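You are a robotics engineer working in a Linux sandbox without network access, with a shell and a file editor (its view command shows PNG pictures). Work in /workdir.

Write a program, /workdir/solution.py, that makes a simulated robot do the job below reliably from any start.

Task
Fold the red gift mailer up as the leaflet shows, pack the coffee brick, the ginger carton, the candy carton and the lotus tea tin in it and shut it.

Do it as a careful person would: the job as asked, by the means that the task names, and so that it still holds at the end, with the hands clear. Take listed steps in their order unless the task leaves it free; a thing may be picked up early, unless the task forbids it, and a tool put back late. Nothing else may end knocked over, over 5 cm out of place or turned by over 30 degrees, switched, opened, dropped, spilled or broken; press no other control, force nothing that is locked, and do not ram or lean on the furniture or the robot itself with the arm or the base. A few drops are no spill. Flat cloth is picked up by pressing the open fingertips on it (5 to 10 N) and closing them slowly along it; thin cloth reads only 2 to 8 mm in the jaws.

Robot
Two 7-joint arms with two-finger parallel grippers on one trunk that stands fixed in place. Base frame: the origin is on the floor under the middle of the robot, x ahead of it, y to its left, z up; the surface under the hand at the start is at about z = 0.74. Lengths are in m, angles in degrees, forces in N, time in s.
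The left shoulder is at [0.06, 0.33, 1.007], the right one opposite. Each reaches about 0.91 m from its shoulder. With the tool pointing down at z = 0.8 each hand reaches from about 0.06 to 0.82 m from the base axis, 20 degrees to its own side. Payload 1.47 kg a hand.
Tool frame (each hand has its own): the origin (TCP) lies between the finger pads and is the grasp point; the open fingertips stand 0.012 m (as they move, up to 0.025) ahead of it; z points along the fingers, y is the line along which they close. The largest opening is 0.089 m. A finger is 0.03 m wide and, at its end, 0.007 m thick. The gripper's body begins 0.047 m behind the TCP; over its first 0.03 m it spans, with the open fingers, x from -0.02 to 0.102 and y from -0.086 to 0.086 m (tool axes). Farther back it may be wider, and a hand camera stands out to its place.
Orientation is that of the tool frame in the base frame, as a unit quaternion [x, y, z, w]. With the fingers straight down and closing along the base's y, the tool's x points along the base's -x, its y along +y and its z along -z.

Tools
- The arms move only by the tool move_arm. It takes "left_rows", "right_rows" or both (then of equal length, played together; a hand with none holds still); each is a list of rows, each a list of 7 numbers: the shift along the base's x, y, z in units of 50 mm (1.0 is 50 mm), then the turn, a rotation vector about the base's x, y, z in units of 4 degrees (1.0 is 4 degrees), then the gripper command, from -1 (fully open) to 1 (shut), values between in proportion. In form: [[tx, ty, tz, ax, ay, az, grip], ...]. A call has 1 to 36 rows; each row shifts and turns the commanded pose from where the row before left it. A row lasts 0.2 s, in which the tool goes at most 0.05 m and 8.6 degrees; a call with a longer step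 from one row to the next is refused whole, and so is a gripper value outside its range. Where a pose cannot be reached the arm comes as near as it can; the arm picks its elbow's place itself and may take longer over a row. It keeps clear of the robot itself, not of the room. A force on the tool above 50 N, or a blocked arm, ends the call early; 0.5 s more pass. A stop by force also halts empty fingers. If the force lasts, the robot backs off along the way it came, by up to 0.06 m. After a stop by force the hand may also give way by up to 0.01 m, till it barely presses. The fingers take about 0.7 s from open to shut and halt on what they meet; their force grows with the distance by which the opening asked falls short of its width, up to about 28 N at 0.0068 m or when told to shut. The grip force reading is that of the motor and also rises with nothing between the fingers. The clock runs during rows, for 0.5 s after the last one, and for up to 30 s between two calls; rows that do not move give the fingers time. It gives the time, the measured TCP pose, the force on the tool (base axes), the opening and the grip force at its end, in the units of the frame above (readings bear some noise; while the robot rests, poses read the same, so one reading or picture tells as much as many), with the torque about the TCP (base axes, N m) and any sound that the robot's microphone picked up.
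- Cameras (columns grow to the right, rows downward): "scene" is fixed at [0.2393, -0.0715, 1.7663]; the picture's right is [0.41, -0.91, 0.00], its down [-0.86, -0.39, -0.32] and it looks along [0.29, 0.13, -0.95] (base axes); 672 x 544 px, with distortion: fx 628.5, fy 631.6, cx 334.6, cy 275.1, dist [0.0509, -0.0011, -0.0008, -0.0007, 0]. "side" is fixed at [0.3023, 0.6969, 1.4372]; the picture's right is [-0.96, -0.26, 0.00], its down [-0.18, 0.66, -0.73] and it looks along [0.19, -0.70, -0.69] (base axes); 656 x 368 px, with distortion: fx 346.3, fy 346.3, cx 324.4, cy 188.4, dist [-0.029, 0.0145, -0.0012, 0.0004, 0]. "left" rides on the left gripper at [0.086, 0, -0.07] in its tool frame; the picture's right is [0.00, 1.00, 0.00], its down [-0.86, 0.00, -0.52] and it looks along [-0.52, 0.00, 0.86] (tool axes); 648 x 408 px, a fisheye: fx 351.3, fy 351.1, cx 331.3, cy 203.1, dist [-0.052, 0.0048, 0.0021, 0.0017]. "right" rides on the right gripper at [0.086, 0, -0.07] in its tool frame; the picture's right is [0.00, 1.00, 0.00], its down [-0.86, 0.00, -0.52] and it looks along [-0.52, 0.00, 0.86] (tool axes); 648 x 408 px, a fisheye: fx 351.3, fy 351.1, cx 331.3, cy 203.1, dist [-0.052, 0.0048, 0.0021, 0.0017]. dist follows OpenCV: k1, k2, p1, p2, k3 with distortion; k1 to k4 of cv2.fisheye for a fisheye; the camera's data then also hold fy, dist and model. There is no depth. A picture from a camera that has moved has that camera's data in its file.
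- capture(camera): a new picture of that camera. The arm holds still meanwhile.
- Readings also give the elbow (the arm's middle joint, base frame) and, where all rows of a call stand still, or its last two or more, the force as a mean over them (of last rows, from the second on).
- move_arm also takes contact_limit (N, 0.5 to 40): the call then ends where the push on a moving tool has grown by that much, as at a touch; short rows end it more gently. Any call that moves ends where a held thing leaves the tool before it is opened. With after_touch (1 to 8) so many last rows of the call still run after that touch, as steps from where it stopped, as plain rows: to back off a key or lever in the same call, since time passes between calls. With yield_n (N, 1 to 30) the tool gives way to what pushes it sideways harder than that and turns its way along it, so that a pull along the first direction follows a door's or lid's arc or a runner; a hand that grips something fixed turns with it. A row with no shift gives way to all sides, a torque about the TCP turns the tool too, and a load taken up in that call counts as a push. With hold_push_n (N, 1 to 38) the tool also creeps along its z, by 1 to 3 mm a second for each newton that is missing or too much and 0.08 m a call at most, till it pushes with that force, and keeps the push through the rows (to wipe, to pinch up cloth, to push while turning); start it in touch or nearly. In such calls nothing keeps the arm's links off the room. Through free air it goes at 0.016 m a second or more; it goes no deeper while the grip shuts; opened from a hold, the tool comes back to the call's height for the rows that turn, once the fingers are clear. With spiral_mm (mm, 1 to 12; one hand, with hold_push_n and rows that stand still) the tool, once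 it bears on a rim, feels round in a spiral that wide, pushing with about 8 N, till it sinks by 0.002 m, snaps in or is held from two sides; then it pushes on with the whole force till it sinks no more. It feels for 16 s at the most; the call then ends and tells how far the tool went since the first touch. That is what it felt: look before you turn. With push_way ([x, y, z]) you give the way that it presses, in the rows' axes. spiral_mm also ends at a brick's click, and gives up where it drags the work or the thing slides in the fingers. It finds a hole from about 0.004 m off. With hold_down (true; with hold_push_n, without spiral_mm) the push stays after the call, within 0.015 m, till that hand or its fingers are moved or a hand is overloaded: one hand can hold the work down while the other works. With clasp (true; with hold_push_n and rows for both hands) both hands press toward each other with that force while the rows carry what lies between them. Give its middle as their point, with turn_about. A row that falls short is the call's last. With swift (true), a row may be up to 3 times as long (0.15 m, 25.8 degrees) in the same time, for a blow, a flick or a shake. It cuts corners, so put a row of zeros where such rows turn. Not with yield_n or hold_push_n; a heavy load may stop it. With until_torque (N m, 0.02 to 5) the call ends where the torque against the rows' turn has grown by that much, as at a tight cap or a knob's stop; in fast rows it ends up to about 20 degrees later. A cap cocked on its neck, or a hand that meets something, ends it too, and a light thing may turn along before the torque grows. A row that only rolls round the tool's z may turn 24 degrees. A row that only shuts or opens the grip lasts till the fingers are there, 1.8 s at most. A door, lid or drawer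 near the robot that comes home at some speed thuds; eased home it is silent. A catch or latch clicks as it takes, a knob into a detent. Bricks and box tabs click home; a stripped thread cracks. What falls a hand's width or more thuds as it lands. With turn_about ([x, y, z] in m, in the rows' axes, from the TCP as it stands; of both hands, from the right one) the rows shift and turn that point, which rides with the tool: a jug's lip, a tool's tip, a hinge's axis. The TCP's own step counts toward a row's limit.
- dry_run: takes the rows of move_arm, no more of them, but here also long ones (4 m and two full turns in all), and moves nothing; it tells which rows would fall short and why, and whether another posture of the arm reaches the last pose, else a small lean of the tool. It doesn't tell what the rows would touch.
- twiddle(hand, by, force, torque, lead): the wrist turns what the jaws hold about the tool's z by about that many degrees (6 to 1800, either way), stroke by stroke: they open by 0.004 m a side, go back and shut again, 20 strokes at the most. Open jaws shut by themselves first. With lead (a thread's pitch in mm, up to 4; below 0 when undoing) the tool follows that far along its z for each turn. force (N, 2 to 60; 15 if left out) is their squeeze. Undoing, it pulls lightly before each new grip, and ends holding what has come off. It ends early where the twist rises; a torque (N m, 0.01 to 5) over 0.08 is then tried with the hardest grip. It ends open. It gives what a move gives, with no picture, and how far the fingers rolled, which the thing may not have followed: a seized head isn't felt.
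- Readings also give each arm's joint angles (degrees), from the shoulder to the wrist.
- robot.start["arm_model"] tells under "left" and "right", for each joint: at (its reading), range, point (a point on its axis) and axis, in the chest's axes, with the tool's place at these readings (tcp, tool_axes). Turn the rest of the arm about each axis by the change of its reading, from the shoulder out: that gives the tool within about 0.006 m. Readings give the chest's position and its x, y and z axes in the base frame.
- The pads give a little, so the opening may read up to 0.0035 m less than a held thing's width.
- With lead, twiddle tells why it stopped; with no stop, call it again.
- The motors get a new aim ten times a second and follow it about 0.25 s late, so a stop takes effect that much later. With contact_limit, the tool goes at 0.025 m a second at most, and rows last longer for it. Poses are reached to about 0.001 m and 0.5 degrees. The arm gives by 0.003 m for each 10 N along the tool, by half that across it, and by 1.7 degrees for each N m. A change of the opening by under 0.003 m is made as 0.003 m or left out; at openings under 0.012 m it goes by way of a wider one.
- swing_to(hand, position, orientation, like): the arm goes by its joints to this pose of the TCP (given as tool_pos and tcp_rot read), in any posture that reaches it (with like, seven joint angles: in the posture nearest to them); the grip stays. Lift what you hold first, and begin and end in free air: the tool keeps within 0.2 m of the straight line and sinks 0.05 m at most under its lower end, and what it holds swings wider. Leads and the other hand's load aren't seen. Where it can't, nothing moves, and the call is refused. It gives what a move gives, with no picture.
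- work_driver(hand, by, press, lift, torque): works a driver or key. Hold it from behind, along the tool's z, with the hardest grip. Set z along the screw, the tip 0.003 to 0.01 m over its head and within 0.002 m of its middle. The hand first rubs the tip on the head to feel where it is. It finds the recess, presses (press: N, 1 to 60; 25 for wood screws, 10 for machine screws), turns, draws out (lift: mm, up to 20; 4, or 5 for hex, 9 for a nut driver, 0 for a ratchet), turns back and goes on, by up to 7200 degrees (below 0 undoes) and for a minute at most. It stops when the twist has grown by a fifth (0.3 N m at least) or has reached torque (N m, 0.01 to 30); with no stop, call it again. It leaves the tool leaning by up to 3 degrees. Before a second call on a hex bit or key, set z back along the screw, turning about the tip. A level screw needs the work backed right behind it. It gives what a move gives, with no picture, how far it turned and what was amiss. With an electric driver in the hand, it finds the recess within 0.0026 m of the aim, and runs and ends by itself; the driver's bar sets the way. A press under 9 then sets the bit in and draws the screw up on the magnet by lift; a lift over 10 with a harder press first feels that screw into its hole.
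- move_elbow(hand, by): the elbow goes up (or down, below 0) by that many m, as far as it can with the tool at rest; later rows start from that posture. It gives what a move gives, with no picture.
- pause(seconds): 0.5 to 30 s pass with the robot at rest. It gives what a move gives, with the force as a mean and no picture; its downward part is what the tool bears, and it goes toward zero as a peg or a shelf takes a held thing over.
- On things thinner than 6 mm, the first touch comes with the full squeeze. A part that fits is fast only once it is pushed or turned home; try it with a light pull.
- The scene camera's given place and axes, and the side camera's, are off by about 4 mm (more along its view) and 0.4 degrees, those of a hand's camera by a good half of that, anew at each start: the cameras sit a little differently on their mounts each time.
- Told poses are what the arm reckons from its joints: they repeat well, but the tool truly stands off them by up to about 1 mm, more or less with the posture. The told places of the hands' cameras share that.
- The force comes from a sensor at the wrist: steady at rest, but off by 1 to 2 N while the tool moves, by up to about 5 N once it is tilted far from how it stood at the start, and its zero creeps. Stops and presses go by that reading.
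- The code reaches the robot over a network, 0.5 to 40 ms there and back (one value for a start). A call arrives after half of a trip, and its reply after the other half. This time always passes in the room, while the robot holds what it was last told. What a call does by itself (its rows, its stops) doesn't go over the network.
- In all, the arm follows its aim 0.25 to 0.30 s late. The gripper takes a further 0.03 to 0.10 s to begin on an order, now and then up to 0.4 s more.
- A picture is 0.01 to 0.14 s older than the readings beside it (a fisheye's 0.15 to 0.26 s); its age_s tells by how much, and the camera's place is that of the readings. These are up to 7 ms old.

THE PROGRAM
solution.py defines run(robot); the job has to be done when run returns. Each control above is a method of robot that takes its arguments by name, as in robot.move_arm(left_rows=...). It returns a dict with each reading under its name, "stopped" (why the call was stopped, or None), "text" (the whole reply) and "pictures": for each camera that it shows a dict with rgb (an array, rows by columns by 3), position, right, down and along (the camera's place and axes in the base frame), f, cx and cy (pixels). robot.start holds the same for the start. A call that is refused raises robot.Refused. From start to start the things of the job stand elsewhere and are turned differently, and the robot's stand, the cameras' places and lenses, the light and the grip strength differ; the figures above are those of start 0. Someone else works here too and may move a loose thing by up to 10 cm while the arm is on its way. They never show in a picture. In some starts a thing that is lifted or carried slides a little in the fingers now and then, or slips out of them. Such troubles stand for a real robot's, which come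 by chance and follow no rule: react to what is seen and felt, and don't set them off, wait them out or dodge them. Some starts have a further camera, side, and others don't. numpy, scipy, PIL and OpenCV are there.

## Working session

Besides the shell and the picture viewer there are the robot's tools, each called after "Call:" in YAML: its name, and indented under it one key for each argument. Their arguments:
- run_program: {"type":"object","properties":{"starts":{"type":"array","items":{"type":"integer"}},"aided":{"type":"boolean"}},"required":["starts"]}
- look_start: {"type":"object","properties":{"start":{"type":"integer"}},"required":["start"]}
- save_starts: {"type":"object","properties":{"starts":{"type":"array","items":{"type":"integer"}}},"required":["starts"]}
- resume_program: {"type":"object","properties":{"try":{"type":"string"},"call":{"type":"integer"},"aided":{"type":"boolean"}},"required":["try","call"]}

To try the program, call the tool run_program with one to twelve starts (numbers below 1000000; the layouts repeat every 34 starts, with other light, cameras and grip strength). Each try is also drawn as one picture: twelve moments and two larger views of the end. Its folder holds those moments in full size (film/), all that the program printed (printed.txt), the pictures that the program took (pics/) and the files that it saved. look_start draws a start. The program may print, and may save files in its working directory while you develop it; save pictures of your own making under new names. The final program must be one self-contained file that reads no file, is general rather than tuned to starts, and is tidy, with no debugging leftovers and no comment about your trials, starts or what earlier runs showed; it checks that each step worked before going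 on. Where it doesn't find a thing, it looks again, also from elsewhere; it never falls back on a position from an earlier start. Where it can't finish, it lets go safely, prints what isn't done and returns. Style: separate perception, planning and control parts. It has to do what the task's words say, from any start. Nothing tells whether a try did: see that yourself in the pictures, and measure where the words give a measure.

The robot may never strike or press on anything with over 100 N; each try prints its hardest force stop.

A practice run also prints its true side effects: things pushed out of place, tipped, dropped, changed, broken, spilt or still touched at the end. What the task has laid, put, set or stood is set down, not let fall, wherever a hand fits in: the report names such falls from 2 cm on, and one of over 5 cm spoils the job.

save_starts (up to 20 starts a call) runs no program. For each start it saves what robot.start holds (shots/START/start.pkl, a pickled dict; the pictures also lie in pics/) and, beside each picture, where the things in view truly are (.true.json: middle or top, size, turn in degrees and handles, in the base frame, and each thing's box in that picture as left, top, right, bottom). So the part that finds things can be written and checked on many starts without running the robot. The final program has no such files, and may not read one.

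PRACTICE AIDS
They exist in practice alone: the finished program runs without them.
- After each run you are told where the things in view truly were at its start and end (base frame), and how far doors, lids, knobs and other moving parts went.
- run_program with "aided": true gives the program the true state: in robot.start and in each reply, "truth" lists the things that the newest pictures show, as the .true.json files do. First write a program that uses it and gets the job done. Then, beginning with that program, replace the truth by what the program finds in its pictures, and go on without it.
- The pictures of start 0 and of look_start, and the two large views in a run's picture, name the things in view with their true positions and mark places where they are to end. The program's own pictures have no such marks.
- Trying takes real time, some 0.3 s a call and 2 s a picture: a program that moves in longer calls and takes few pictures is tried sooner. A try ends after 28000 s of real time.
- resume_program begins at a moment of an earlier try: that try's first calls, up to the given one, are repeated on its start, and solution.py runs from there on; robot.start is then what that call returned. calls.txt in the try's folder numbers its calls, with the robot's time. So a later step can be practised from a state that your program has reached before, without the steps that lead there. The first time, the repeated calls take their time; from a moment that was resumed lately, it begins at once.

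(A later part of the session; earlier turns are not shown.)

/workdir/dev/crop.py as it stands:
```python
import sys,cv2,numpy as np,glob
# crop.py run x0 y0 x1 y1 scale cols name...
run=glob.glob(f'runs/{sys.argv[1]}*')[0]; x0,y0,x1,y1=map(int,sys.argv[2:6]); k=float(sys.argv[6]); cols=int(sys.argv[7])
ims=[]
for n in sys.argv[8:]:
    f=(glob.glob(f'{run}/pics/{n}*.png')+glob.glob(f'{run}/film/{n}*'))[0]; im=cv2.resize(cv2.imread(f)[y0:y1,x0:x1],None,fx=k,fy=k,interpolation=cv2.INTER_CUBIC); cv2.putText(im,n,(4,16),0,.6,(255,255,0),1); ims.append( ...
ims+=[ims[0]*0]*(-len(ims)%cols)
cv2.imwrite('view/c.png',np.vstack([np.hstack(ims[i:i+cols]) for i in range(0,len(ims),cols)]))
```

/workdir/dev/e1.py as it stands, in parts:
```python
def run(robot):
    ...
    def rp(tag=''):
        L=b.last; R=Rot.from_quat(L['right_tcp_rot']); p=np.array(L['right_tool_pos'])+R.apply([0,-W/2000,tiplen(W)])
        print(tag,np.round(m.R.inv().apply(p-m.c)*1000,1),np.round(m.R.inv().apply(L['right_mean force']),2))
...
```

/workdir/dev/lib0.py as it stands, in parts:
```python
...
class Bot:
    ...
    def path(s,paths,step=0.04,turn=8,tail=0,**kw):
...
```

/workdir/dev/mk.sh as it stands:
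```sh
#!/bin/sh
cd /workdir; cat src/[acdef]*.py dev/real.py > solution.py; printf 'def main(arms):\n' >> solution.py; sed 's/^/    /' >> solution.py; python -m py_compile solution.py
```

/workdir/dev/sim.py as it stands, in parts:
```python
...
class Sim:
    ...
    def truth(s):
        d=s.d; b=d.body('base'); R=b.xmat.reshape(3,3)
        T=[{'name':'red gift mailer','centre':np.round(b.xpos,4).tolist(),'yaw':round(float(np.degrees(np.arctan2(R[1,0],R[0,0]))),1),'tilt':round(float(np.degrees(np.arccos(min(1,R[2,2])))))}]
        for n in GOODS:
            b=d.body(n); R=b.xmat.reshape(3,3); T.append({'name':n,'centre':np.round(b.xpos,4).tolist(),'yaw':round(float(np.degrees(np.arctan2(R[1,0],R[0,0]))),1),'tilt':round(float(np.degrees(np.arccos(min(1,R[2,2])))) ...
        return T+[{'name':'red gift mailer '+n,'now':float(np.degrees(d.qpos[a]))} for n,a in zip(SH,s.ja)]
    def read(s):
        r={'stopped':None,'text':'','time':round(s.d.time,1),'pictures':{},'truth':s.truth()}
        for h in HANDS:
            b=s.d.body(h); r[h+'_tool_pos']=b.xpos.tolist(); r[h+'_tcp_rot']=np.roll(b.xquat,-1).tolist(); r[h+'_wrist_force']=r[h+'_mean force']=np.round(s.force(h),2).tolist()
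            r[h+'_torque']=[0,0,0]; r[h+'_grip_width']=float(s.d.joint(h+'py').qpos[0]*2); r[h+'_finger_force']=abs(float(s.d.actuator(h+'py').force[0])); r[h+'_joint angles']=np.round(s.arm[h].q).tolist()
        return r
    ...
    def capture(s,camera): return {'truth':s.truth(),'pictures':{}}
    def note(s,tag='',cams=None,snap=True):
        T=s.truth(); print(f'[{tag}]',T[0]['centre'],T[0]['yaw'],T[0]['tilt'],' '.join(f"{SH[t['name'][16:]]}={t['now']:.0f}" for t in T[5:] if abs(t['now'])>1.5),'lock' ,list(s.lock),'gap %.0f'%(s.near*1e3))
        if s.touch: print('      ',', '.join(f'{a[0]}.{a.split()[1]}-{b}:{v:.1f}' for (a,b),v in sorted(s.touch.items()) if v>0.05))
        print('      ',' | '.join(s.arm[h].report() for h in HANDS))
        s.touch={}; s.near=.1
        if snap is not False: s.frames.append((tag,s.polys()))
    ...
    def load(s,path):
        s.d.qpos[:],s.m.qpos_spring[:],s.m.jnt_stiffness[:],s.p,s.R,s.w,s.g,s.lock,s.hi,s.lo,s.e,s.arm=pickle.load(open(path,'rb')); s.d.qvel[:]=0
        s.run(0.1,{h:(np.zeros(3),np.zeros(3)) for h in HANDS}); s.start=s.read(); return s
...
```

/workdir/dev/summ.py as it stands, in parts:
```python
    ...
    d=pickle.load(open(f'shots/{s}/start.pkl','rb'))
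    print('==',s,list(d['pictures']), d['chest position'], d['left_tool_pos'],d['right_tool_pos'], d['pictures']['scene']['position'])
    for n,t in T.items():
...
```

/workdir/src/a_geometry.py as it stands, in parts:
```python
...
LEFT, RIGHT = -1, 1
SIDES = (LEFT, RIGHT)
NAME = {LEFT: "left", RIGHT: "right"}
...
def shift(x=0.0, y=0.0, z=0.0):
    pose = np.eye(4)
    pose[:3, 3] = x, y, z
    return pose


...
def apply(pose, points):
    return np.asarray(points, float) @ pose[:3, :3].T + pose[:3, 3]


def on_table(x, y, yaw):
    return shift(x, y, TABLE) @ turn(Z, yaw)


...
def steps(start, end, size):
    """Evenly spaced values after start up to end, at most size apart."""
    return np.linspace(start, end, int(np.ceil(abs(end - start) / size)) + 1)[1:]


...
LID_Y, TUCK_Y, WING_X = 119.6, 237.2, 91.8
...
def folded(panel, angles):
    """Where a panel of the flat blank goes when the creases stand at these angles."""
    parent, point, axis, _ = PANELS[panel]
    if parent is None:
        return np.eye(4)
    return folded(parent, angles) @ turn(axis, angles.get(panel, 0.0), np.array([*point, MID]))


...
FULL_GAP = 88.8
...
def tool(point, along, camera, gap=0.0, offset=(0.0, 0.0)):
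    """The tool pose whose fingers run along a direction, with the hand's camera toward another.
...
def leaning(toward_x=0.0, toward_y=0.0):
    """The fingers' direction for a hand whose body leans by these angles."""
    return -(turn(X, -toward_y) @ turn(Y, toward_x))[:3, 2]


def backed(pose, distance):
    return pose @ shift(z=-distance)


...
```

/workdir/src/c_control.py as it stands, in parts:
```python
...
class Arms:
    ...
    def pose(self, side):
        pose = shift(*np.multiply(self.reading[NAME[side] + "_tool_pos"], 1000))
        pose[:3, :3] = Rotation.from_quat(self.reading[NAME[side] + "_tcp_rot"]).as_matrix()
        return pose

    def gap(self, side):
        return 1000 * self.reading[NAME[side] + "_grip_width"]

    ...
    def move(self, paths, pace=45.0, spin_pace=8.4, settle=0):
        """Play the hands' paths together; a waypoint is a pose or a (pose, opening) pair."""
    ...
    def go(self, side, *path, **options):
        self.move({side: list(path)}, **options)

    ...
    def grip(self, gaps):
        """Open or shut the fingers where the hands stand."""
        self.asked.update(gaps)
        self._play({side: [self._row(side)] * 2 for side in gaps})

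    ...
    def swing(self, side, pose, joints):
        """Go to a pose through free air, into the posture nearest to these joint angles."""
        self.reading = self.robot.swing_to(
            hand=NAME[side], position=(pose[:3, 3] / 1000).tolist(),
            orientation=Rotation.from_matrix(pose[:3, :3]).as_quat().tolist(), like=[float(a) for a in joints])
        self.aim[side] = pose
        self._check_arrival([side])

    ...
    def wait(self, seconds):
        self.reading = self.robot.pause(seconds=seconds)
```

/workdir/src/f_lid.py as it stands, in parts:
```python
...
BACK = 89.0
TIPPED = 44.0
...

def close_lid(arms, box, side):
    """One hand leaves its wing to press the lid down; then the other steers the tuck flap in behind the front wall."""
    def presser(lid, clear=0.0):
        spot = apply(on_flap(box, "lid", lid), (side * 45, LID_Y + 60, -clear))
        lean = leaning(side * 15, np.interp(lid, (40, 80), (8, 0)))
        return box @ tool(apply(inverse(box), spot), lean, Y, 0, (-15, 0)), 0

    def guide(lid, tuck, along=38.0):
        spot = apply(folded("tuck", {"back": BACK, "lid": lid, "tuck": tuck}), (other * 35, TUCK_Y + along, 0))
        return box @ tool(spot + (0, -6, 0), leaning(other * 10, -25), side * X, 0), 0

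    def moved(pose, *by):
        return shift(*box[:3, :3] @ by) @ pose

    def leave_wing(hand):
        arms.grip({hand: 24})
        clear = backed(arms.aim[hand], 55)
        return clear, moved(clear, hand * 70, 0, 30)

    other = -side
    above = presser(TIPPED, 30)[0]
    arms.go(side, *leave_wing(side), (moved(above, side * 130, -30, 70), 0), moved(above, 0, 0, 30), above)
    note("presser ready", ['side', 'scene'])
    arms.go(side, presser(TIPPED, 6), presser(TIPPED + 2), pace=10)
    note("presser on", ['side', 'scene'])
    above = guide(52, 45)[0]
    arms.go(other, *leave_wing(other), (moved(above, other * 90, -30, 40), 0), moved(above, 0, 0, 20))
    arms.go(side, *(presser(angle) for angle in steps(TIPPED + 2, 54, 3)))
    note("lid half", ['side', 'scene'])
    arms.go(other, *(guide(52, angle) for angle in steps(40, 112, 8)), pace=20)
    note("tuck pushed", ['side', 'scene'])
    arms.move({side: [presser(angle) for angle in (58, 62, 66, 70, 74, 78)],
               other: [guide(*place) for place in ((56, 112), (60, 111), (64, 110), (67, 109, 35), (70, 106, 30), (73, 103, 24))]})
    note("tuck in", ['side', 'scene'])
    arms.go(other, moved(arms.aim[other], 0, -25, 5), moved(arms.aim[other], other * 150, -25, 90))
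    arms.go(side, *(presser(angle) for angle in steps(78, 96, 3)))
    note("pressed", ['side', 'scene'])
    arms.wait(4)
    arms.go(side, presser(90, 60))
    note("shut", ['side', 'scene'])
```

```bash
cd /workdir; python - <<'EOF'
s=open('src/f_lid.py').read()
i=s.index('def close_lid')
s=s[:i]+'''def close_lid(arms, box, side):
    """One hand leaves its wing to press the lid down; then the other steers the tuck flap in behind the front wall."""
    def presser(lid, clear=0.0, out=48.0):
        spot = apply(folded("lid", {"back": BACK, "lid": lid}), (0, LID_Y + out, -clear))
        return box @ tool(spot, leaning(side * 4, np.interp(lid, (40, 80), (8, 4))), Y, 50, (-15, 0)), 50

    def guide(lid, tuck, along=38.0):
        spot = apply(folded("tuck", {"back": BACK, "lid": lid, "tuck": tuck}), (0, TUCK_Y + along, 0))
        return box @ tool(spot + (0, -5, -4), leaning(0, -38), side * X, 0), 0

    def moved(pose, *by):
        return shift(*box[:3, :3] @ by) @ pose

    def leave_wing(hand):
        arms.grip({hand: 24})
        clear = backed(arms.aim[hand], 55)
        return clear, moved(clear, hand * 70, 0, 30)

    other = -side
    above = presser(TIPPED, 30)[0]
    arms.go(side, *leave_wing(side), (moved(above, side * 170, -30, 70), 50), moved(above, 0, 0, 30), above)
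    arms.go(side, presser(TIPPED, 6), presser(TIPPED + 5), pace=10)
    note("presser on", ['side', 'scene'])
    above = guide(54, 45)[0]
    arms.go(other, *leave_wing(other), (moved(above, other * 110, -30, 20), 0), moved(above, 0, -10, 0))
    arms.go(side, *(presser(angle) for angle in steps(TIPPED + 5, 58, 3)))
    note("lid half", ['side', 'scene'])
    arms.go(other, *(guide(54, angle) for angle in steps(40, 114, 8)), pace=20)
    note("tuck pushed", ['side', 'scene'])
    arms.move({side: [presser(angle) for angle in (62, 66, 70, 74, 78)],
               other: [guide(*place) for place in ((57, 114), (60, 113), (63, 112), (66, 110, 35), (70, 107, 28))]})
    note("tuck in", ['side', 'scene'])
    arms.go(other, moved(arms.aim[other], 0, -25, 5), moved(arms.aim[other], other * 150, -25, 90))
    note("guide off", ['side', 'scene'])
    arms.go(side, *(presser(angle) for angle in steps(78, 96, 3)))
    note("pressed", ['side', 'scene'])
    arms.wait(4)
    arms.go(side, presser(90, 60))
    note("shut", ['side', 'scene'])
'''
open('src/f_lid.py','w').write(s)
EOF
dev/mk.sh <<'EOF'
box=on_table(497,3,-90)
close_lid(arms,box,RIGHT)
arms.move({s:[box@tool((s*230,-10,260),leaning(s*40),-s*X)] for s in SIDES})
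arms.wait(10)
note('end',['side','scene'])
EOF
```

```text
(no output)
```

Call:
resume_program:
  try: "048_start0"
  call: 226
  aided: true

```text
start 0: the program ran to its end; ended at 321 s after 31 calls; force stops 0; side effects: none; picture: runs/051_start0/film.png
truly, at the start (base frame, m): red gift mailer middle [0.429, 0.037, 0.741], turned -93.0 degrees; coffee brick middle [0.416, 0.361, 0.753], turned -22.0 degrees; red gift mailer inside top [0.433, 0.037, 0.743], turned -93.0 degrees; ginger carton middle [0.571, 0.282, 0.752], turned -132.0 degrees; candy carton middle [0.409, -0.353, 0.751], turned 60.0 degrees; lotus tea tin middle [0.6, -0.232, 0.753], turned 126.0 degrees; red gift mailer right inner wall middle [0.419, -0.161, 0.741], turned to 0.0 degrees (shut 90.0, open 0.0); red gift mailer right wall top middle [0.421, -0.129, 0.741], turned to 0.0 degrees (shut 90.0, open 0.0); red gift mailer right outer wall middle [0.422, -0.096, 0.741], turned to -0.0 degrees (shut 90.0, open 0.0); red gift mailer right front ear middle [0.334, -0.086, 0.741], turned to -0.0 degrees (shut 90.0, open 0.0); red gift mailer right back ear middle [0.511, -0.094, 0.741], turned to 0.0 degrees (shut 90.0, open 0.0); red gift mailer left wall top middle [0.437, 0.202, 0.741], turned to 0.0 degrees (shut 90.0, open 0.0); red gift mailer left inner wall middle [0.438, 0.235, 0.741], turned to 0.0 degrees (shut 90.0, open 0.0); red gift mailer left outer wall middle [0.435, 0.17, 0.741], turned to -0.0 degrees (shut 90.0, open 0.0); red gift mailer left front ear middle [0.346, 0.168, 0.741], turned to -0.0 degrees (shut 90.0, open 0.0); red gift mailer left back ear middle [0.524, 0.159, 0.741], turned to 0.0 degrees (shut 90.0, open 0.0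)
truly, at the end (base frame, m): red gift mailer middle [0.498, 0.007, 0.741], turned -91.0 degrees; coffee brick middle [0.416, 0.361, 0.753], turned -22.0 degrees; ginger carton middle [0.571, 0.282, 0.752], turned -132.0 degrees; candy carton middle [0.409, -0.353, 0.751], turned 60.0 degrees; lotus tea tin middle [0.591, -0.233, 0.753], turned 126.0 degrees; red gift mailer left wall top middle [0.5, 0.107, 0.801], turned to 89.9 degrees (shut 90.0, open 0.0); red gift mailer right wall top middle [0.496, -0.094, 0.801], turned to 89.0 degrees (shut 90.0, open 0.0); red gift mailer left lid wing middle [0.498, 0.099, 0.781], turned to 88.8 degrees (shut 90.0, open 0.0); red gift mailer left outer wall middle [0.5, 0.11, 0.771], turned to 89.5 degrees (shut 90.0, open 0.0); red gift mailer left inner wall middle [0.5, 0.103, 0.771], turned to 89.4 degrees (shut 90.0, open 0.0); red gift mailer right lid wing middle [0.494, -0.086, 0.781], turned to 88.8 degrees (shut 90.0, open 0.0); red gift mailer right outer wall middle [0.496, -0.097, 0.771], turned to 89.5 degrees (shut 90.0, open 0.0); red gift mailer right inner wall middle [0.496, -0.09, 0.772], turned to 90.3 degrees (shut 90.0, open 0.0); red gift mailer lid middle [0.498, 0.007, 0.803], turned to 86.8 degrees (shut 90.0, open 0.0); red gift mailer tuck flap middle [0.44, 0.008, 0.779], turned to 92.7 degrees (shut 90.0, open 0.0); red gift mailer front wall middle [0.437, 0.008, 0.771], turned to 89.4 degrees (shut 90.0, open 0.0)
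truly, parts that move: red gift mailer right inner wall turns from 90 (shut) to 0 (open) degrees: 0 at the start, 0 to 90.3 on the way, 90.3 at the end; red gift mailer right wall top turns from 90 (shut) to 0 (open) degrees: 0 at the start, 0 to 89 on the way, 89 at the end; red gift mailer right outer wall turns from 90 (shut) to 0 (open) degrees: -0 at the start, -0 to 89.5 on the way, 89.5 at the end; red gift mailer right front ear turns from 90 (shut) to 0 (open) degrees: -0 at the start, -0 to -0 on the way, -0 at the end; red gift mailer right back ear turns from 90 (shut) to 0 (open) degrees: 0 at the start, 0 to 0 on the way, 0 at the end; red gift mailer left wall top turns from 90 (shut) to 0 (open) degrees: 0 at the start, 0 to 89.9 on the way, 89.9 at the end; red gift mailer left inner wall turns from 90 (shut) to 0 (open) degrees: 0 at the start, 0 to 89.4 on the way, 89.4 at the end; red gift mailer left outer wall turns from 90 (shut) to 0 (open) degrees: -0 at the start, -0 to 89.5 on the way, 89.5 at the end
[presser on] t 286.6 ([0.498, 0.003, 0.741], -91.0, 0) F=90 B=91 L=42 T=64 Rt=89 Ri=90 Lo=90 Lt=90 Li=89 rw=87 lw=92
     l F[-1.3  0.2  2.1] w2.9 170 -40 -124 152 -142 102 155 | r F[ 3.3 -1.2  6. ] w50.4 161 -66 -100 88 -57 81 64
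[lid half] t 294.0 ([0.496, 0.003, 0.741], -91.0, 0) F=90 B=91 L=50 T=62 Ro=90 Rt=89 Ri=90 Lt=90 Li=89 rw=88 lw=88
     l F[ 0.1  0.3 -0.2] w0.0 118 -3 -66 141 -68 34 18 | r F[ 1.9 -0.9  6.1] w50.4 160 -66 -100 91 -58 80 65
[tuck pushed] t 296.7 ([0.497, 0.004, 0.741], -91.0, 0) F=90 B=91 L=53 T=115 Ro=90 Rt=89 Ri=90 Lt=90 Li=89 rw=88 lw=88
     l F[-3.4  0.4  1.1] w0.0 109 16 -65 138 -57 16 12 | r F[1.9 0.1 3.7] w49.9 160 -66 -100 91 -58 79 65
[tuck in] t 298.2 ([0.498, 0.004, 0.741], -91.0, 0) F=90 B=91 L=65 T=108 Ro=90 Rt=89 Ri=90 Lt=90 Li=89 rw=88 lw=88
     l F[-4.2  0.7 -2. ] w0.0 109 20 -64 139 -58 12 16 | r F[ 3.2 -4.6 11.9] w51.5 159 -65 -101 95 -60 76 68
[guide off] t 300.0 ([0.497, 0.005, 0.741], -91.0, 0) F=89 B=91 L=70 T=102 Ro=90 Rt=89 Ri=90 Lt=90 Li=89 rw=88 lw=88
     l F[ 0.   0.2 -0.4] w0.0 90 -48 -52 159 -86 58 5 | r F[ 1.6 -1.7  6.4] w50.9 159 -65 -101 95 -60 76 68
[pressed] t 301.8 ([0.498, 0.006, 0.741], -91.0, 0) F=89 B=91 L=86 T=93 Ro=90 Rt=89 Ri=90 Lt=90 Li=89 rw=89 lw=89
     l F[ 0.   0.1 -0.4] w0.0 91 -48 -52 159 -85 58 5 | r F[-1.5 -3.6 10.1] w51.5 159 -66 -102 96 -61 75 68
   >> 307.3 stopped in row 2 (right hand): the held thing left the tool; the commanded pose is now the measured one
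[shut] t 308.0 ([0.498, 0.007, 0.741], -91.0, 0) F=89 B=91 L=87 T=93 Ro=90 Rt=89 Ri=90 Lt=90 Li=89 rw=89 lw=89
     l F[-0.1  0.2 -0.1] w0.0 90 -48 -52 159 -85 58 5 | r F[ 0.1  0.2 -0.1] w49.9 158 -62 -98 93 -56 79 67
   miss left 311.0 [-0.6 -0.5 -2.2] F 0.3 ["left joints allow a turn about the tool's z of: [140.0, -280.0]", "right joints allow a turn about the tool's z of: [280.0, -140.0]"]
[end] t 321.5 ([0.498, 0.007, 0.741], -91.0, 0) F=89 L=87 T=93 Ro=90 Rt=89 Ri=90 Lo=90 Lt=90 Li=89 rw=89 lw=89
     l F[ 0.1  0.1 -0.2] w0.0 95 -79 -69 123 -39 74 -50 | r F[ 0.2  0.6 -0.3] w49.9 103 -95 -62 121 -52 86 -39
```

```bash
cd /workdir; ls runs/051_start0/pics | grep png | tr '\n' ' '; python dev/crop.py 051 230 110 450 270 2 3 $(ls runs/051_start0/pics | grep side.png | sed 's/.png//' | sed -n '1p;3p;4p;5p;6p;8p'); tail -22 runs/051_start0/calls.txt | tr '\n' ';'
```

```text
278_scene.png 282_side.png 283_scene.png 287_side.png 288_scene.png 290_side.png 291_scene.png 293_side.png 294_scene.png 296_side.png 297_scene.png 299_side.png 300_scene.png 304_side.png 305_scene.png 308_side.png 309_scene.png 236 294.0 s capture;237 296.7 s move_arm;238 296.7 s capture;239 296.7 s capture;240 298.2 s move_arm;241 298.3 s capture;242 298.3 s capture;243 300.0 s move_arm;244 300.0 s capture;245 300.1 s capture;246 301.8 s move_arm;247 301.8 s capture;248 301.8 s capture;249 306.3 s pause;250 307.3 s move_arm;251 308.0 s move_arm;252 308.0 s capture;253 308.0 s capture;254 311.0 s move_arm;255 321.5 s pause;256 321.5 s capture;257 321.5 s capture;
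```

View /workdir/view/c.png

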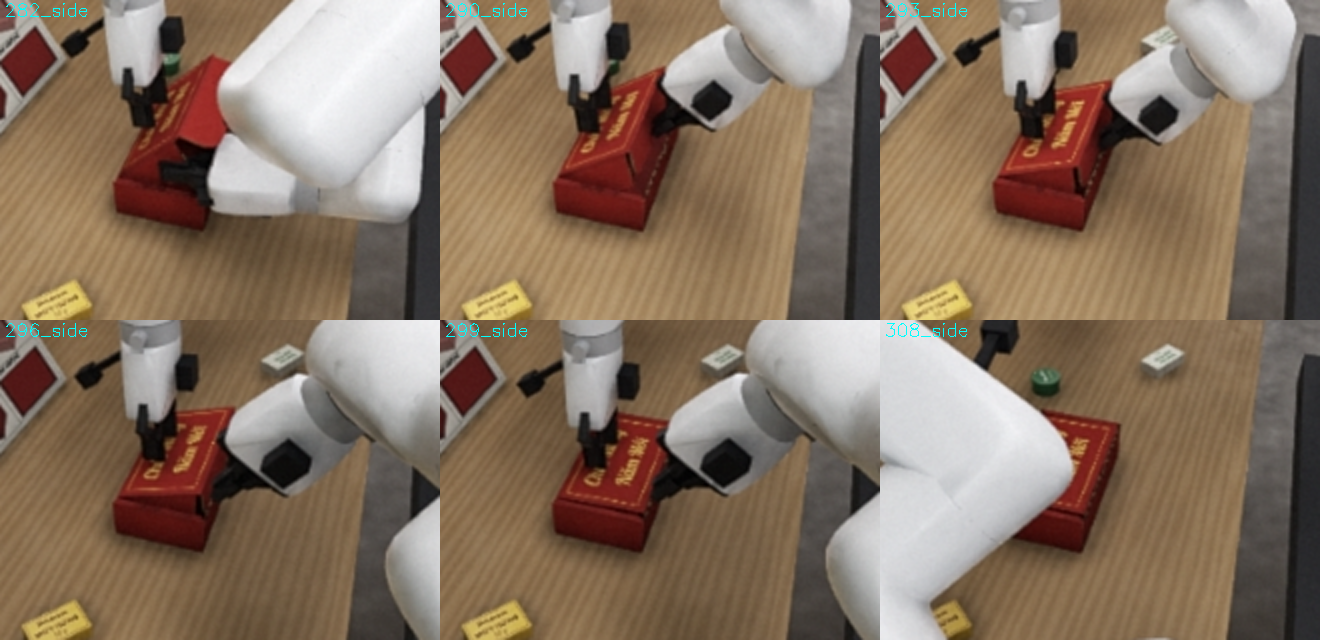

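```bash
cd /workdir; cat dev/geo.py; ls shots/3 shots/3/pics; python - <<'EOF'
import cv2,numpy as np,glob
ims=[cv2.resize(cv2.imread(glob.glob(f'shots/{i}/pics/*scene.png')[0]),None,fx=0.4,fy=0.4,interpolation=cv2.INTER_AREA) for i in range(36)]
for i,im in enumerate(ims): cv2.putText(im,str(i),(4,16),0,.6,(255,255,0),2)
cv2.imwrite('view/c.png',np.vstack([np.hstack(ims[i:i+6]) for i in range(0,36,6)]))
EOF
```

```text
import numpy as np, cv2, pickle, json, glob
def project(pic, P):
    P=np.asarray(P,float).reshape(-1,3)-np.asarray(pic['position'])
    R=np.array([pic['right'],pic['down'],pic['along']],float)
    c=P@R.T
    d=np.asarray(pic['dist'],float)
    if pic['model']=='fisheye':
        r=np.hypot(c[:,0],c[:,1]); th=np.arctan2(r,c[:,2])
        td=th*(1+d[0]*th**2+d[1]*th**4+d[2]*th**6+d[3]*th**8)
        s=td/np.maximum(r,1e-12); x=c[:,0]*s;y=c[:,1]*s
    else:
        a=c[:,0]/c[:,2];b=c[:,1]/c[:,2];r2=a*a+b*b
        k=1+d[0]*r2+d[1]*r2*r2+d[4]*r2**3
        x=a*k+2*d[2]*a*b+d[3]*(r2+2*a*a); y=b*k+d[2]*(r2+2*b*b)+2*d[3]*a*b
    return np.stack([pic['f']*x+pic['cx'],pic['fy']*y+pic['cy']],1)
def ortho(pic,x0,x1,y0,y1,z,res):
    xs=np.arange(x1,x0,-res); ys=np.arange(y1,y0,-res)
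    X,Y=np.meshgrid(xs,ys,indexing='ij')
    uv=project(pic,np.stack([X,Y,np.full_like(X,z)],-1)).reshape(X.shape+(2,)).astype(np.float32)
    return cv2.remap(pic['rgb'],uv[...,0],uv[...,1],cv2.INTER_CUBIC)
def load(s): return pickle.load(open(f'/workdir/shots/{s}/start.pkl','rb'))
def truth(s):
    T={}
    for f in glob.glob(f'/workdir/shots/{s}/pics/*.true.json'):
        for t in json.load(open(f))['things']: T[t['name']]=t
    return T
def loadpic(path):
    from PIL import Image
    p=json.load(open(path[:-4]+'.json')); p['rgb']=np.array(Image.open(path).convert('RGB')); return p
shots/3:
pics
start.pkl

shots/3/pics:
000_left.json
000_left.png
000_left.true.json
000_right.json
000_right.png
000_right.true.json
000_scene.json
000_scene.png
000_scene.true.json
000_side.json
000_side.png
000_side.true.json
```

View /workdir/view/c.png

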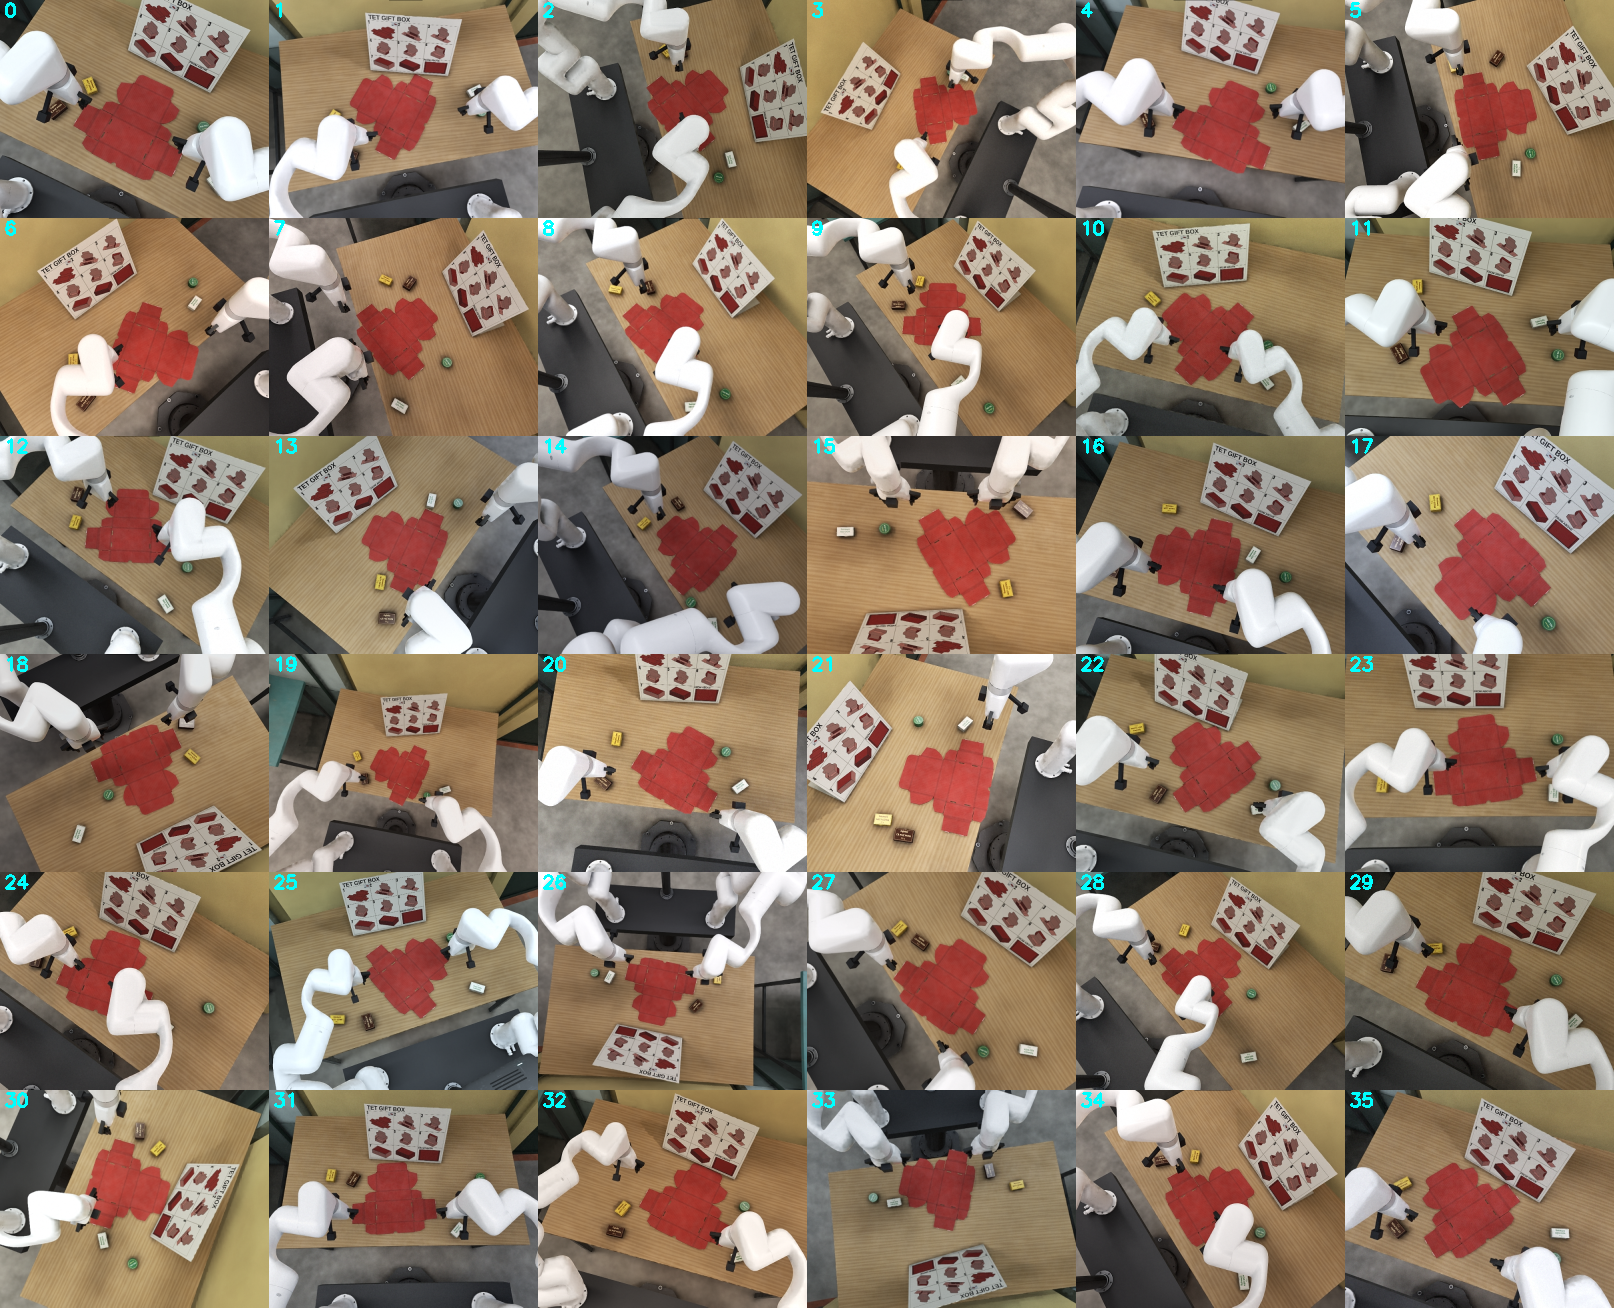

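```bash
cd /workdir; python - <<'EOF'
import cv2,numpy as np,glob,sys
sys.path.insert(0,'dev'); import geo
ims=[]
for i in (2,12,15,17,19,33):
    for c in ('left','right'):
        im=cv2.resize(cv2.imread(f'shots/{i}/pics/000_{c}.png'),(400,252),interpolation=cv2.INTER_AREA); cv2.putText(im,f'{i}{c}',(4,16),0,.6,(255,255,0),2); ims.append(im)
cv2.imwrite('view/c.png',np.vstack([np.hstack(ims[i:i+4]) for i in range(0,12,4)]))
np.set_printoptions(precision=3,suppress=True,linewidth=200)
for i in range(0,36):
    s=geo.load(i); p=s['pictures']; T=geo.truth(i); m=T['red gift mailer']
    print(i,np.array(s['left_tool_pos']).round(2),np.array(s['right_tool_pos']).round(2),'sc',np.array(p['scene']['position']).round(2),'side' in p,p['left']['rgb'].shape[:2],round(p['left']['f']),p['left']['model'][:4],'M',m['centre'][:2],m['yaw'],'|',*[tuple(round(100*v) for v in T[n]['centre'][:2]) if n in T else None for n in('coffee brick','ginger carton','candy carton','lotus tea tin')])
print(T.keys())
EOF
```

```text
0 [0.41 0.21 1.06] [ 0.42 -0.2   1.03] sc [ 0.24 -0.07  1.77] True (408, 648) 351 fish M [0.429, 0.037] -93.0 | (42, 36) (57, 28) (41, -35) (60, -23)
1 [0.44 0.14 1.02] [ 0.48 -0.34  0.97] sc [ 0.34 -0.02  1.81] True (408, 648) 351 fish M [0.556, -0.065] -37.0 | (41, 24) (61, 30) (61, -45) (50, -45)
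2 [0.44 0.28 1.01] [ 0.39 -0.07  1.07] sc [ 0.32 -0.1   1.84] True (408, 648) 351 fish M [0.421, 0.09] -66.0 | (53, 43) (44, 45) (60, -22) (51, -28)
3 [0.46 0.06 1.02] [ 0.48 -0.35  0.99] sc [ 0.38 -0.    1.78] True (408, 648) 351 fish M [0.539, -0.19] 129.0 | (42, 14) (53, 20) (46, -49) (56, -47)
4 [0.45 0.13 1.03] [ 0.52 -0.32  0.97] sc [ 0.22 -0.07  1.75] True (408, 648) 351 fish M [0.454, -0.089] -107.0 | (48, 26) (58, 24) (56, -45) (73, -30)
5 [0.45 0.1  1.01] [ 0.37 -0.28  1.08] sc [ 0.44 -0.24  1.79] True (408, 648) 351 fish M [0.494, -0.094] -95.0 | (67, 17) (43, 20) (59, -40) (68, -36)
6 [0.57 0.2  0.99] [ 0.41 -0.21  1.02] sc [0.41 0.21 1.79] True (408, 648) 351 fish M [0.584, 0.02] 122.0 | (53, 37) (72, 32) (57, -35) (66, -42)
7 [0.44 0.15 1.02] [ 0.44 -0.14  1.05] sc [ 0.55 -0.25  1.75] True (408, 648) 351 fish M [0.567, -0.007] -70.0 | (78, 27) (66, 33) (51, -33) (81, -22)
8 [0.44 0.13 1.01] [ 0.41 -0.28  1.04] sc [ 0.28 -0.42  1.83] True (408, 648) 351 fish M [0.435, -0.037] -74.0 | (54, 24) (36, 33) (39, -43) (55, -46)
9 [0.43 0.16 1.05] [ 0.42 -0.2   1.03] sc [ 0.25 -0.35  1.83] True (408, 648) 351 fish M [0.517, -0.008] -39.0 | (39, 25) (59, 31) (39, -32) (43, -50)
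10 [0.43 0.17 1.02] [ 0.44 -0.15  1.01] sc [ 0.25 -0.07  2.11] True (408, 648) 351 fish M [0.52, -0.029] -30.0 | (48, 30) (66, 32) (39, -30) (56, -28)
11 [0.46 0.08 1.  ] [ 0.47 -0.4   1.02] sc [ 0.23 -0.11  1.75] True (408, 648) 351 fish M [0.447, -0.144] 33.0 | (42, 23) (74, 20) (60, -38) (45, -45)
12 [0.46 0.07 1.01] [ 0.44 -0.26  1.03] sc [ 0.17 -0.28  1.77] True (408, 648) 351 fish M [0.46, -0.071] -56.0 | (49, 30) (36, 21) (30, -38) (50, -38)
13 [0.46 0.28 1.06] [ 0.44 -0.16  1.01] sc [0.53 0.28 1.78] True (408, 648) 351 fish M [0.579, 0.069] -78.0 | (51, 42) (63, 31) (68, -19) (56, -26)
14 [0.45 0.09 1.01] [ 0.5  -0.43  1.02] sc [ 0.27 -0.33  1.77] True (408, 648) 351 fish M [0.586, -0.164] 12.0 | (66, 18) (42, 18) (41, -46) (39, -31)
15 [0.43 0.17 1.03] [ 0.44 -0.16  1.  ] sc [0.72 0.02 1.87] True (408, 648) 351 fish M [0.598, 0.066] 34.0 | (36, 37) (73, 30) (52, -43) (50, -26)
16 [0.39 0.25 1.08] [ 0.38 -0.08  1.06] sc [ 0.3  -0.01  1.82] True (408, 648) 351 fish M [0.518, 0.045] 1.0 | (37, 48) (73, 32) (61, -13) (55, -30)
17 [0.43 0.16 1.04] [ 0.41 -0.21  1.06] sc [ 0.41 -0.16  1.8 ] True (408, 648) 351 fish M [0.642, -0.044] 89.0 | (38, 28) (60, 31) (38, -37) (58, -35)
18 [0.49 0.2  0.99] [ 0.44 -0.15  1.05] sc [ 0.67 -0.1   1.83] True (408, 648) 351 fish M [0.518, 0.004] -96.0 | (50, 30) (66, 24) (72, -42) (63, -21)
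19 [0.48 0.28 1.  ] [ 0.43 -0.17  1.02] sc [0.45 0.   1.82] True (408, 648) 351 fish M [0.584, -0.024] -15.0 | (49, 29) (65, 38) (52, -30) (45, -18)
20 [0.54 0.32 1.01] [ 0.42 -0.2   1.01] sc [0.49 0.03 1.81] True (408, 648) 351 fish M [0.536, 0.018] -114.0 | (49, 37) (72, 34) (54, -32) (71, -23)
21 [0.4  0.54 1.07] [ 0.38 -0.26  1.08] sc [0.38 0.32 1.85] True (408, 648) 351 fish M [0.407, -0.114] -84.0 | (58, 19) (68, 16) (49, -42) (72, -35)
22 [0.48 0.1  1.06] [ 0.43 -0.39  1.  ] sc [ 0.36 -0.18  1.76] True (408, 648) 351 fish M [0.555, -0.17] -42.0 | (41, 8) (70, 28) (44, -39) (56, -44)
23 [0.46 0.06 1.  ] [ 0.43 -0.36  1.02] sc [ 0.28 -0.1   1.85] True (408, 648) 351 fish M [0.466, -0.122] -82.0 | (50, 21) (43, 32) (39, -42) (63, -45)
24 [0.44 0.14 0.99] [ 0.44 -0.15  1.05] sc [ 0.35 -0.22  1.84] True (408, 648) 351 fish M [0.451, 0.021] -75.0 | (38, 37) (57, 32) (45, -32) (65, -43)
25 [0.46 0.29 1.01] [ 0.43 -0.17  1.07] sc [0.03 0.21 2.15] True (408, 648) 351 fish M [0.501, 0.06] -158.0 | (34, 28) (40, 43) (33, -31) (64, -28)
26 [0.47 0.22 1.01] [ 0.43 -0.18  1.08] sc [0.59 0.07 1.89] True (408, 648) 351 fish M [0.474, -0.003] -99.0 | (63, 23) (45, 36) (48, -33) (46, -42)
27 [0.45 0.1  1.05] [ 0.44 -0.33  1.04] sc [ 0.5  -0.19  1.84] True (408, 648) 351 fish M [0.532, -0.109] -69.0 | (60, 16) (56, 27) (73, -53) (56, -42)
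28 [0.41 0.21 1.08] [ 0.45 -0.09  0.99] sc [ 0.29 -0.33  2.11] True (408, 648) 351 fish M [0.552, 0.091] -86.0 | (50, 40) (70, 36) (49, -38) (73, -16)
29 [0.49 0.27 1.03] [ 0.43 -0.17  1.02] sc [ 0.33 -0.06  1.83] True (408, 648) 351 fish M [0.443, 0.064] -89.0 | (42, 44) (57, 30) (55, -38) (68, -24)
30 [0.41 0.21 1.08] [ 0.44 -0.13  0.98] sc [ 0.61 -0.09  1.81] True (408, 648) 351 fish M [0.453, 0.03] -85.0 | (48, 33) (61, 28) (52, -26) (70, -30)
31 [0.44 0.3  1.01] [ 0.43 -0.16  1.03] sc [0.25 0.05 1.82] True (408, 648) 351 fish M [0.525, 0.094] -87.0 | (71, 32) (73, 45) (42, -24) (71, -39)
32 [0.62 0.23 0.98] [ 0.38 -0.26  1.08] sc [ 0.13 -0.11  2.11] True (408, 648) 351 fish M [0.539, -0.064] -101.0 | (38, 24) (50, 24) (42, -36) (66, -34)
33 [0.43 0.16 1.  ] [ 0.45 -0.22  1.08] sc [ 0.72 -0.06  1.9 ] True (408, 648) 351 fish M [0.534, 0.026] 160.0 | (46, 26) (57, 39) (56, -30) (52, -41)
34 [0.43 0.18 1.02] [ 0.43 -0.18  1.01] sc [ 0.31 -0.23  1.75] True (408, 648) 351 fish M [0.429, 0.037] -93.0 | (42, 36) (57, 28) (41, -35) (60, -23)
35 [0.44 0.15 1.02] [ 0.37 -0.27  1.08] sc [ 0.32 -0.18  1.8 ] True (408, 648) 351 fish M [0.556, -0.065] -37.0 | (41, 24) (61, 30) (61, -45) (50, -45)
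dict_keys(['red gift mailer', 'coffee brick', 'red gift mailer inside', 'ginger carton', 'candy carton', 'lotus tea tin', 'red gift mailer left back ear', 'red gift mailer left inner wall', 'red gift mailer left wall top', 'red gift mailer left lid wing', 'red gift mailer left outer wall', 'red gift mailer left front ear', 'red gift mailer back wall', 'red gift mailer lid', 'red gift mailer front wall', 'red gift mailer tuck flap'])
```

View /workdir/view/c.png

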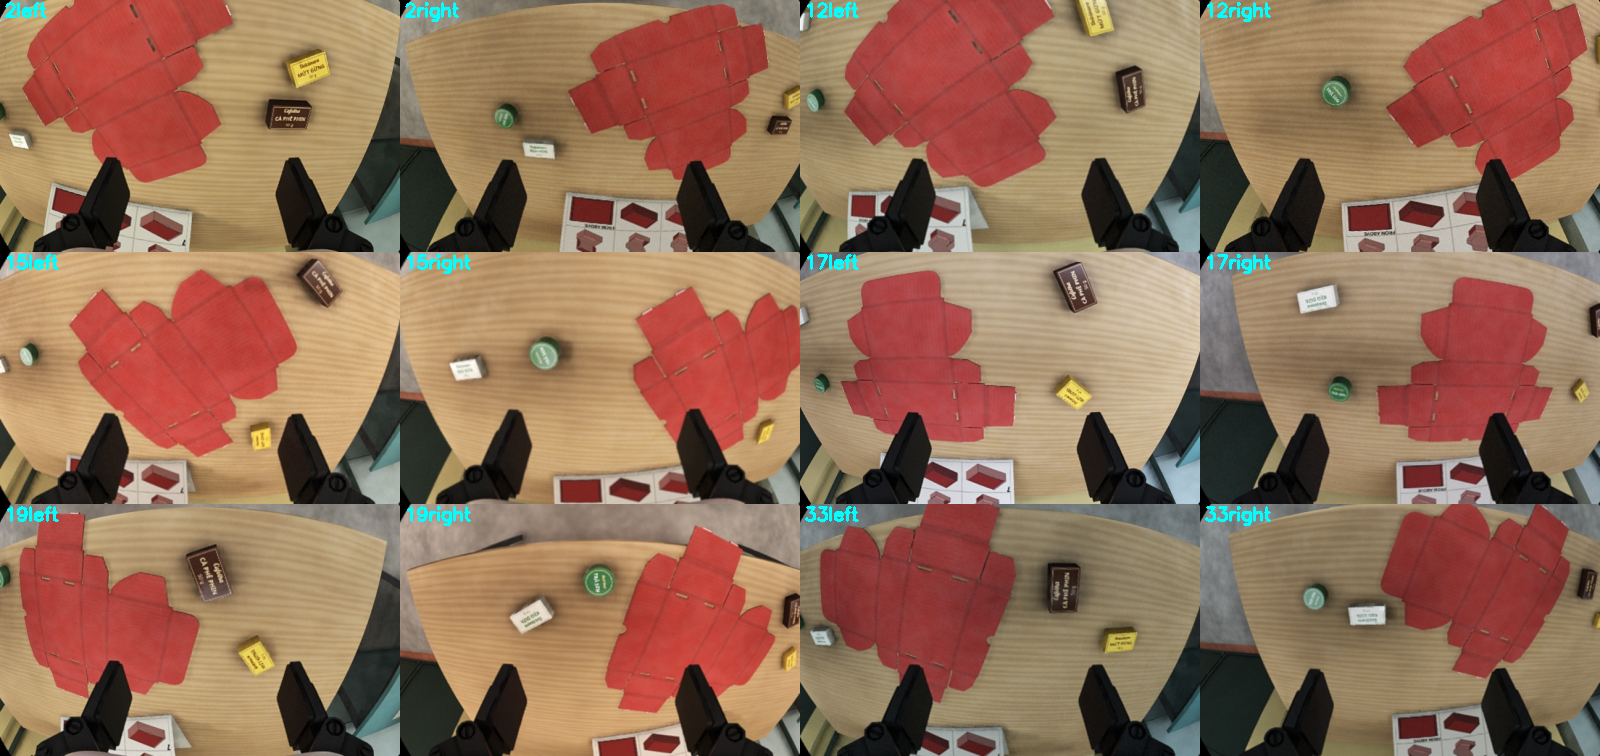

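```bash
cd /workdir; dev/mk.sh <<'EOF'
import pickle
R=on_table(0,0,-90); out=[]
def shot(tag,cams):
    for c in cams:
        r=ROBOT.capture(camera=c); p=r['pictures'][c]; out.append(dict(tag=tag,cam=c,pic=p,truth=r.get('truth'),hands={s:arms.pose(s) for s in SIDES},gaps={s:arms.gap(s) for s in SIDES}))
    print(tag,arms.reading['time'],' | '.join(' '.join('%.0f'%a for a in arms.reading[NAME[s]+'_joint angles']) for s in SIDES))
for s in sorted(SIDES,key=lambda s:s*arms.pose(s)[1,3],reverse=True):
    arms.swing(s,R@tool((s*260,420,370),leaning(0,10),-Y,FULL_GAP),(110,-55,-85,125,-45,65,-130))
shot('high',['left','right','scene'])
arms.move({s:[R@tool((s*240,520,300),leaning(s*28),-s*X,FULL_GAP)] for s in SIDES},settle=1)
shot('inward',['left','right'])
arms.move({s:[R@tool((s*170,480,240),-Z,(s*0.6,-0.8,0),FULL_GAP)] for s in SIDES},settle=1)
shot('low',['left','right'])
pickle.dump(out,open('survey.pkl','wb'))
EOF
```

```text
(no output)
```

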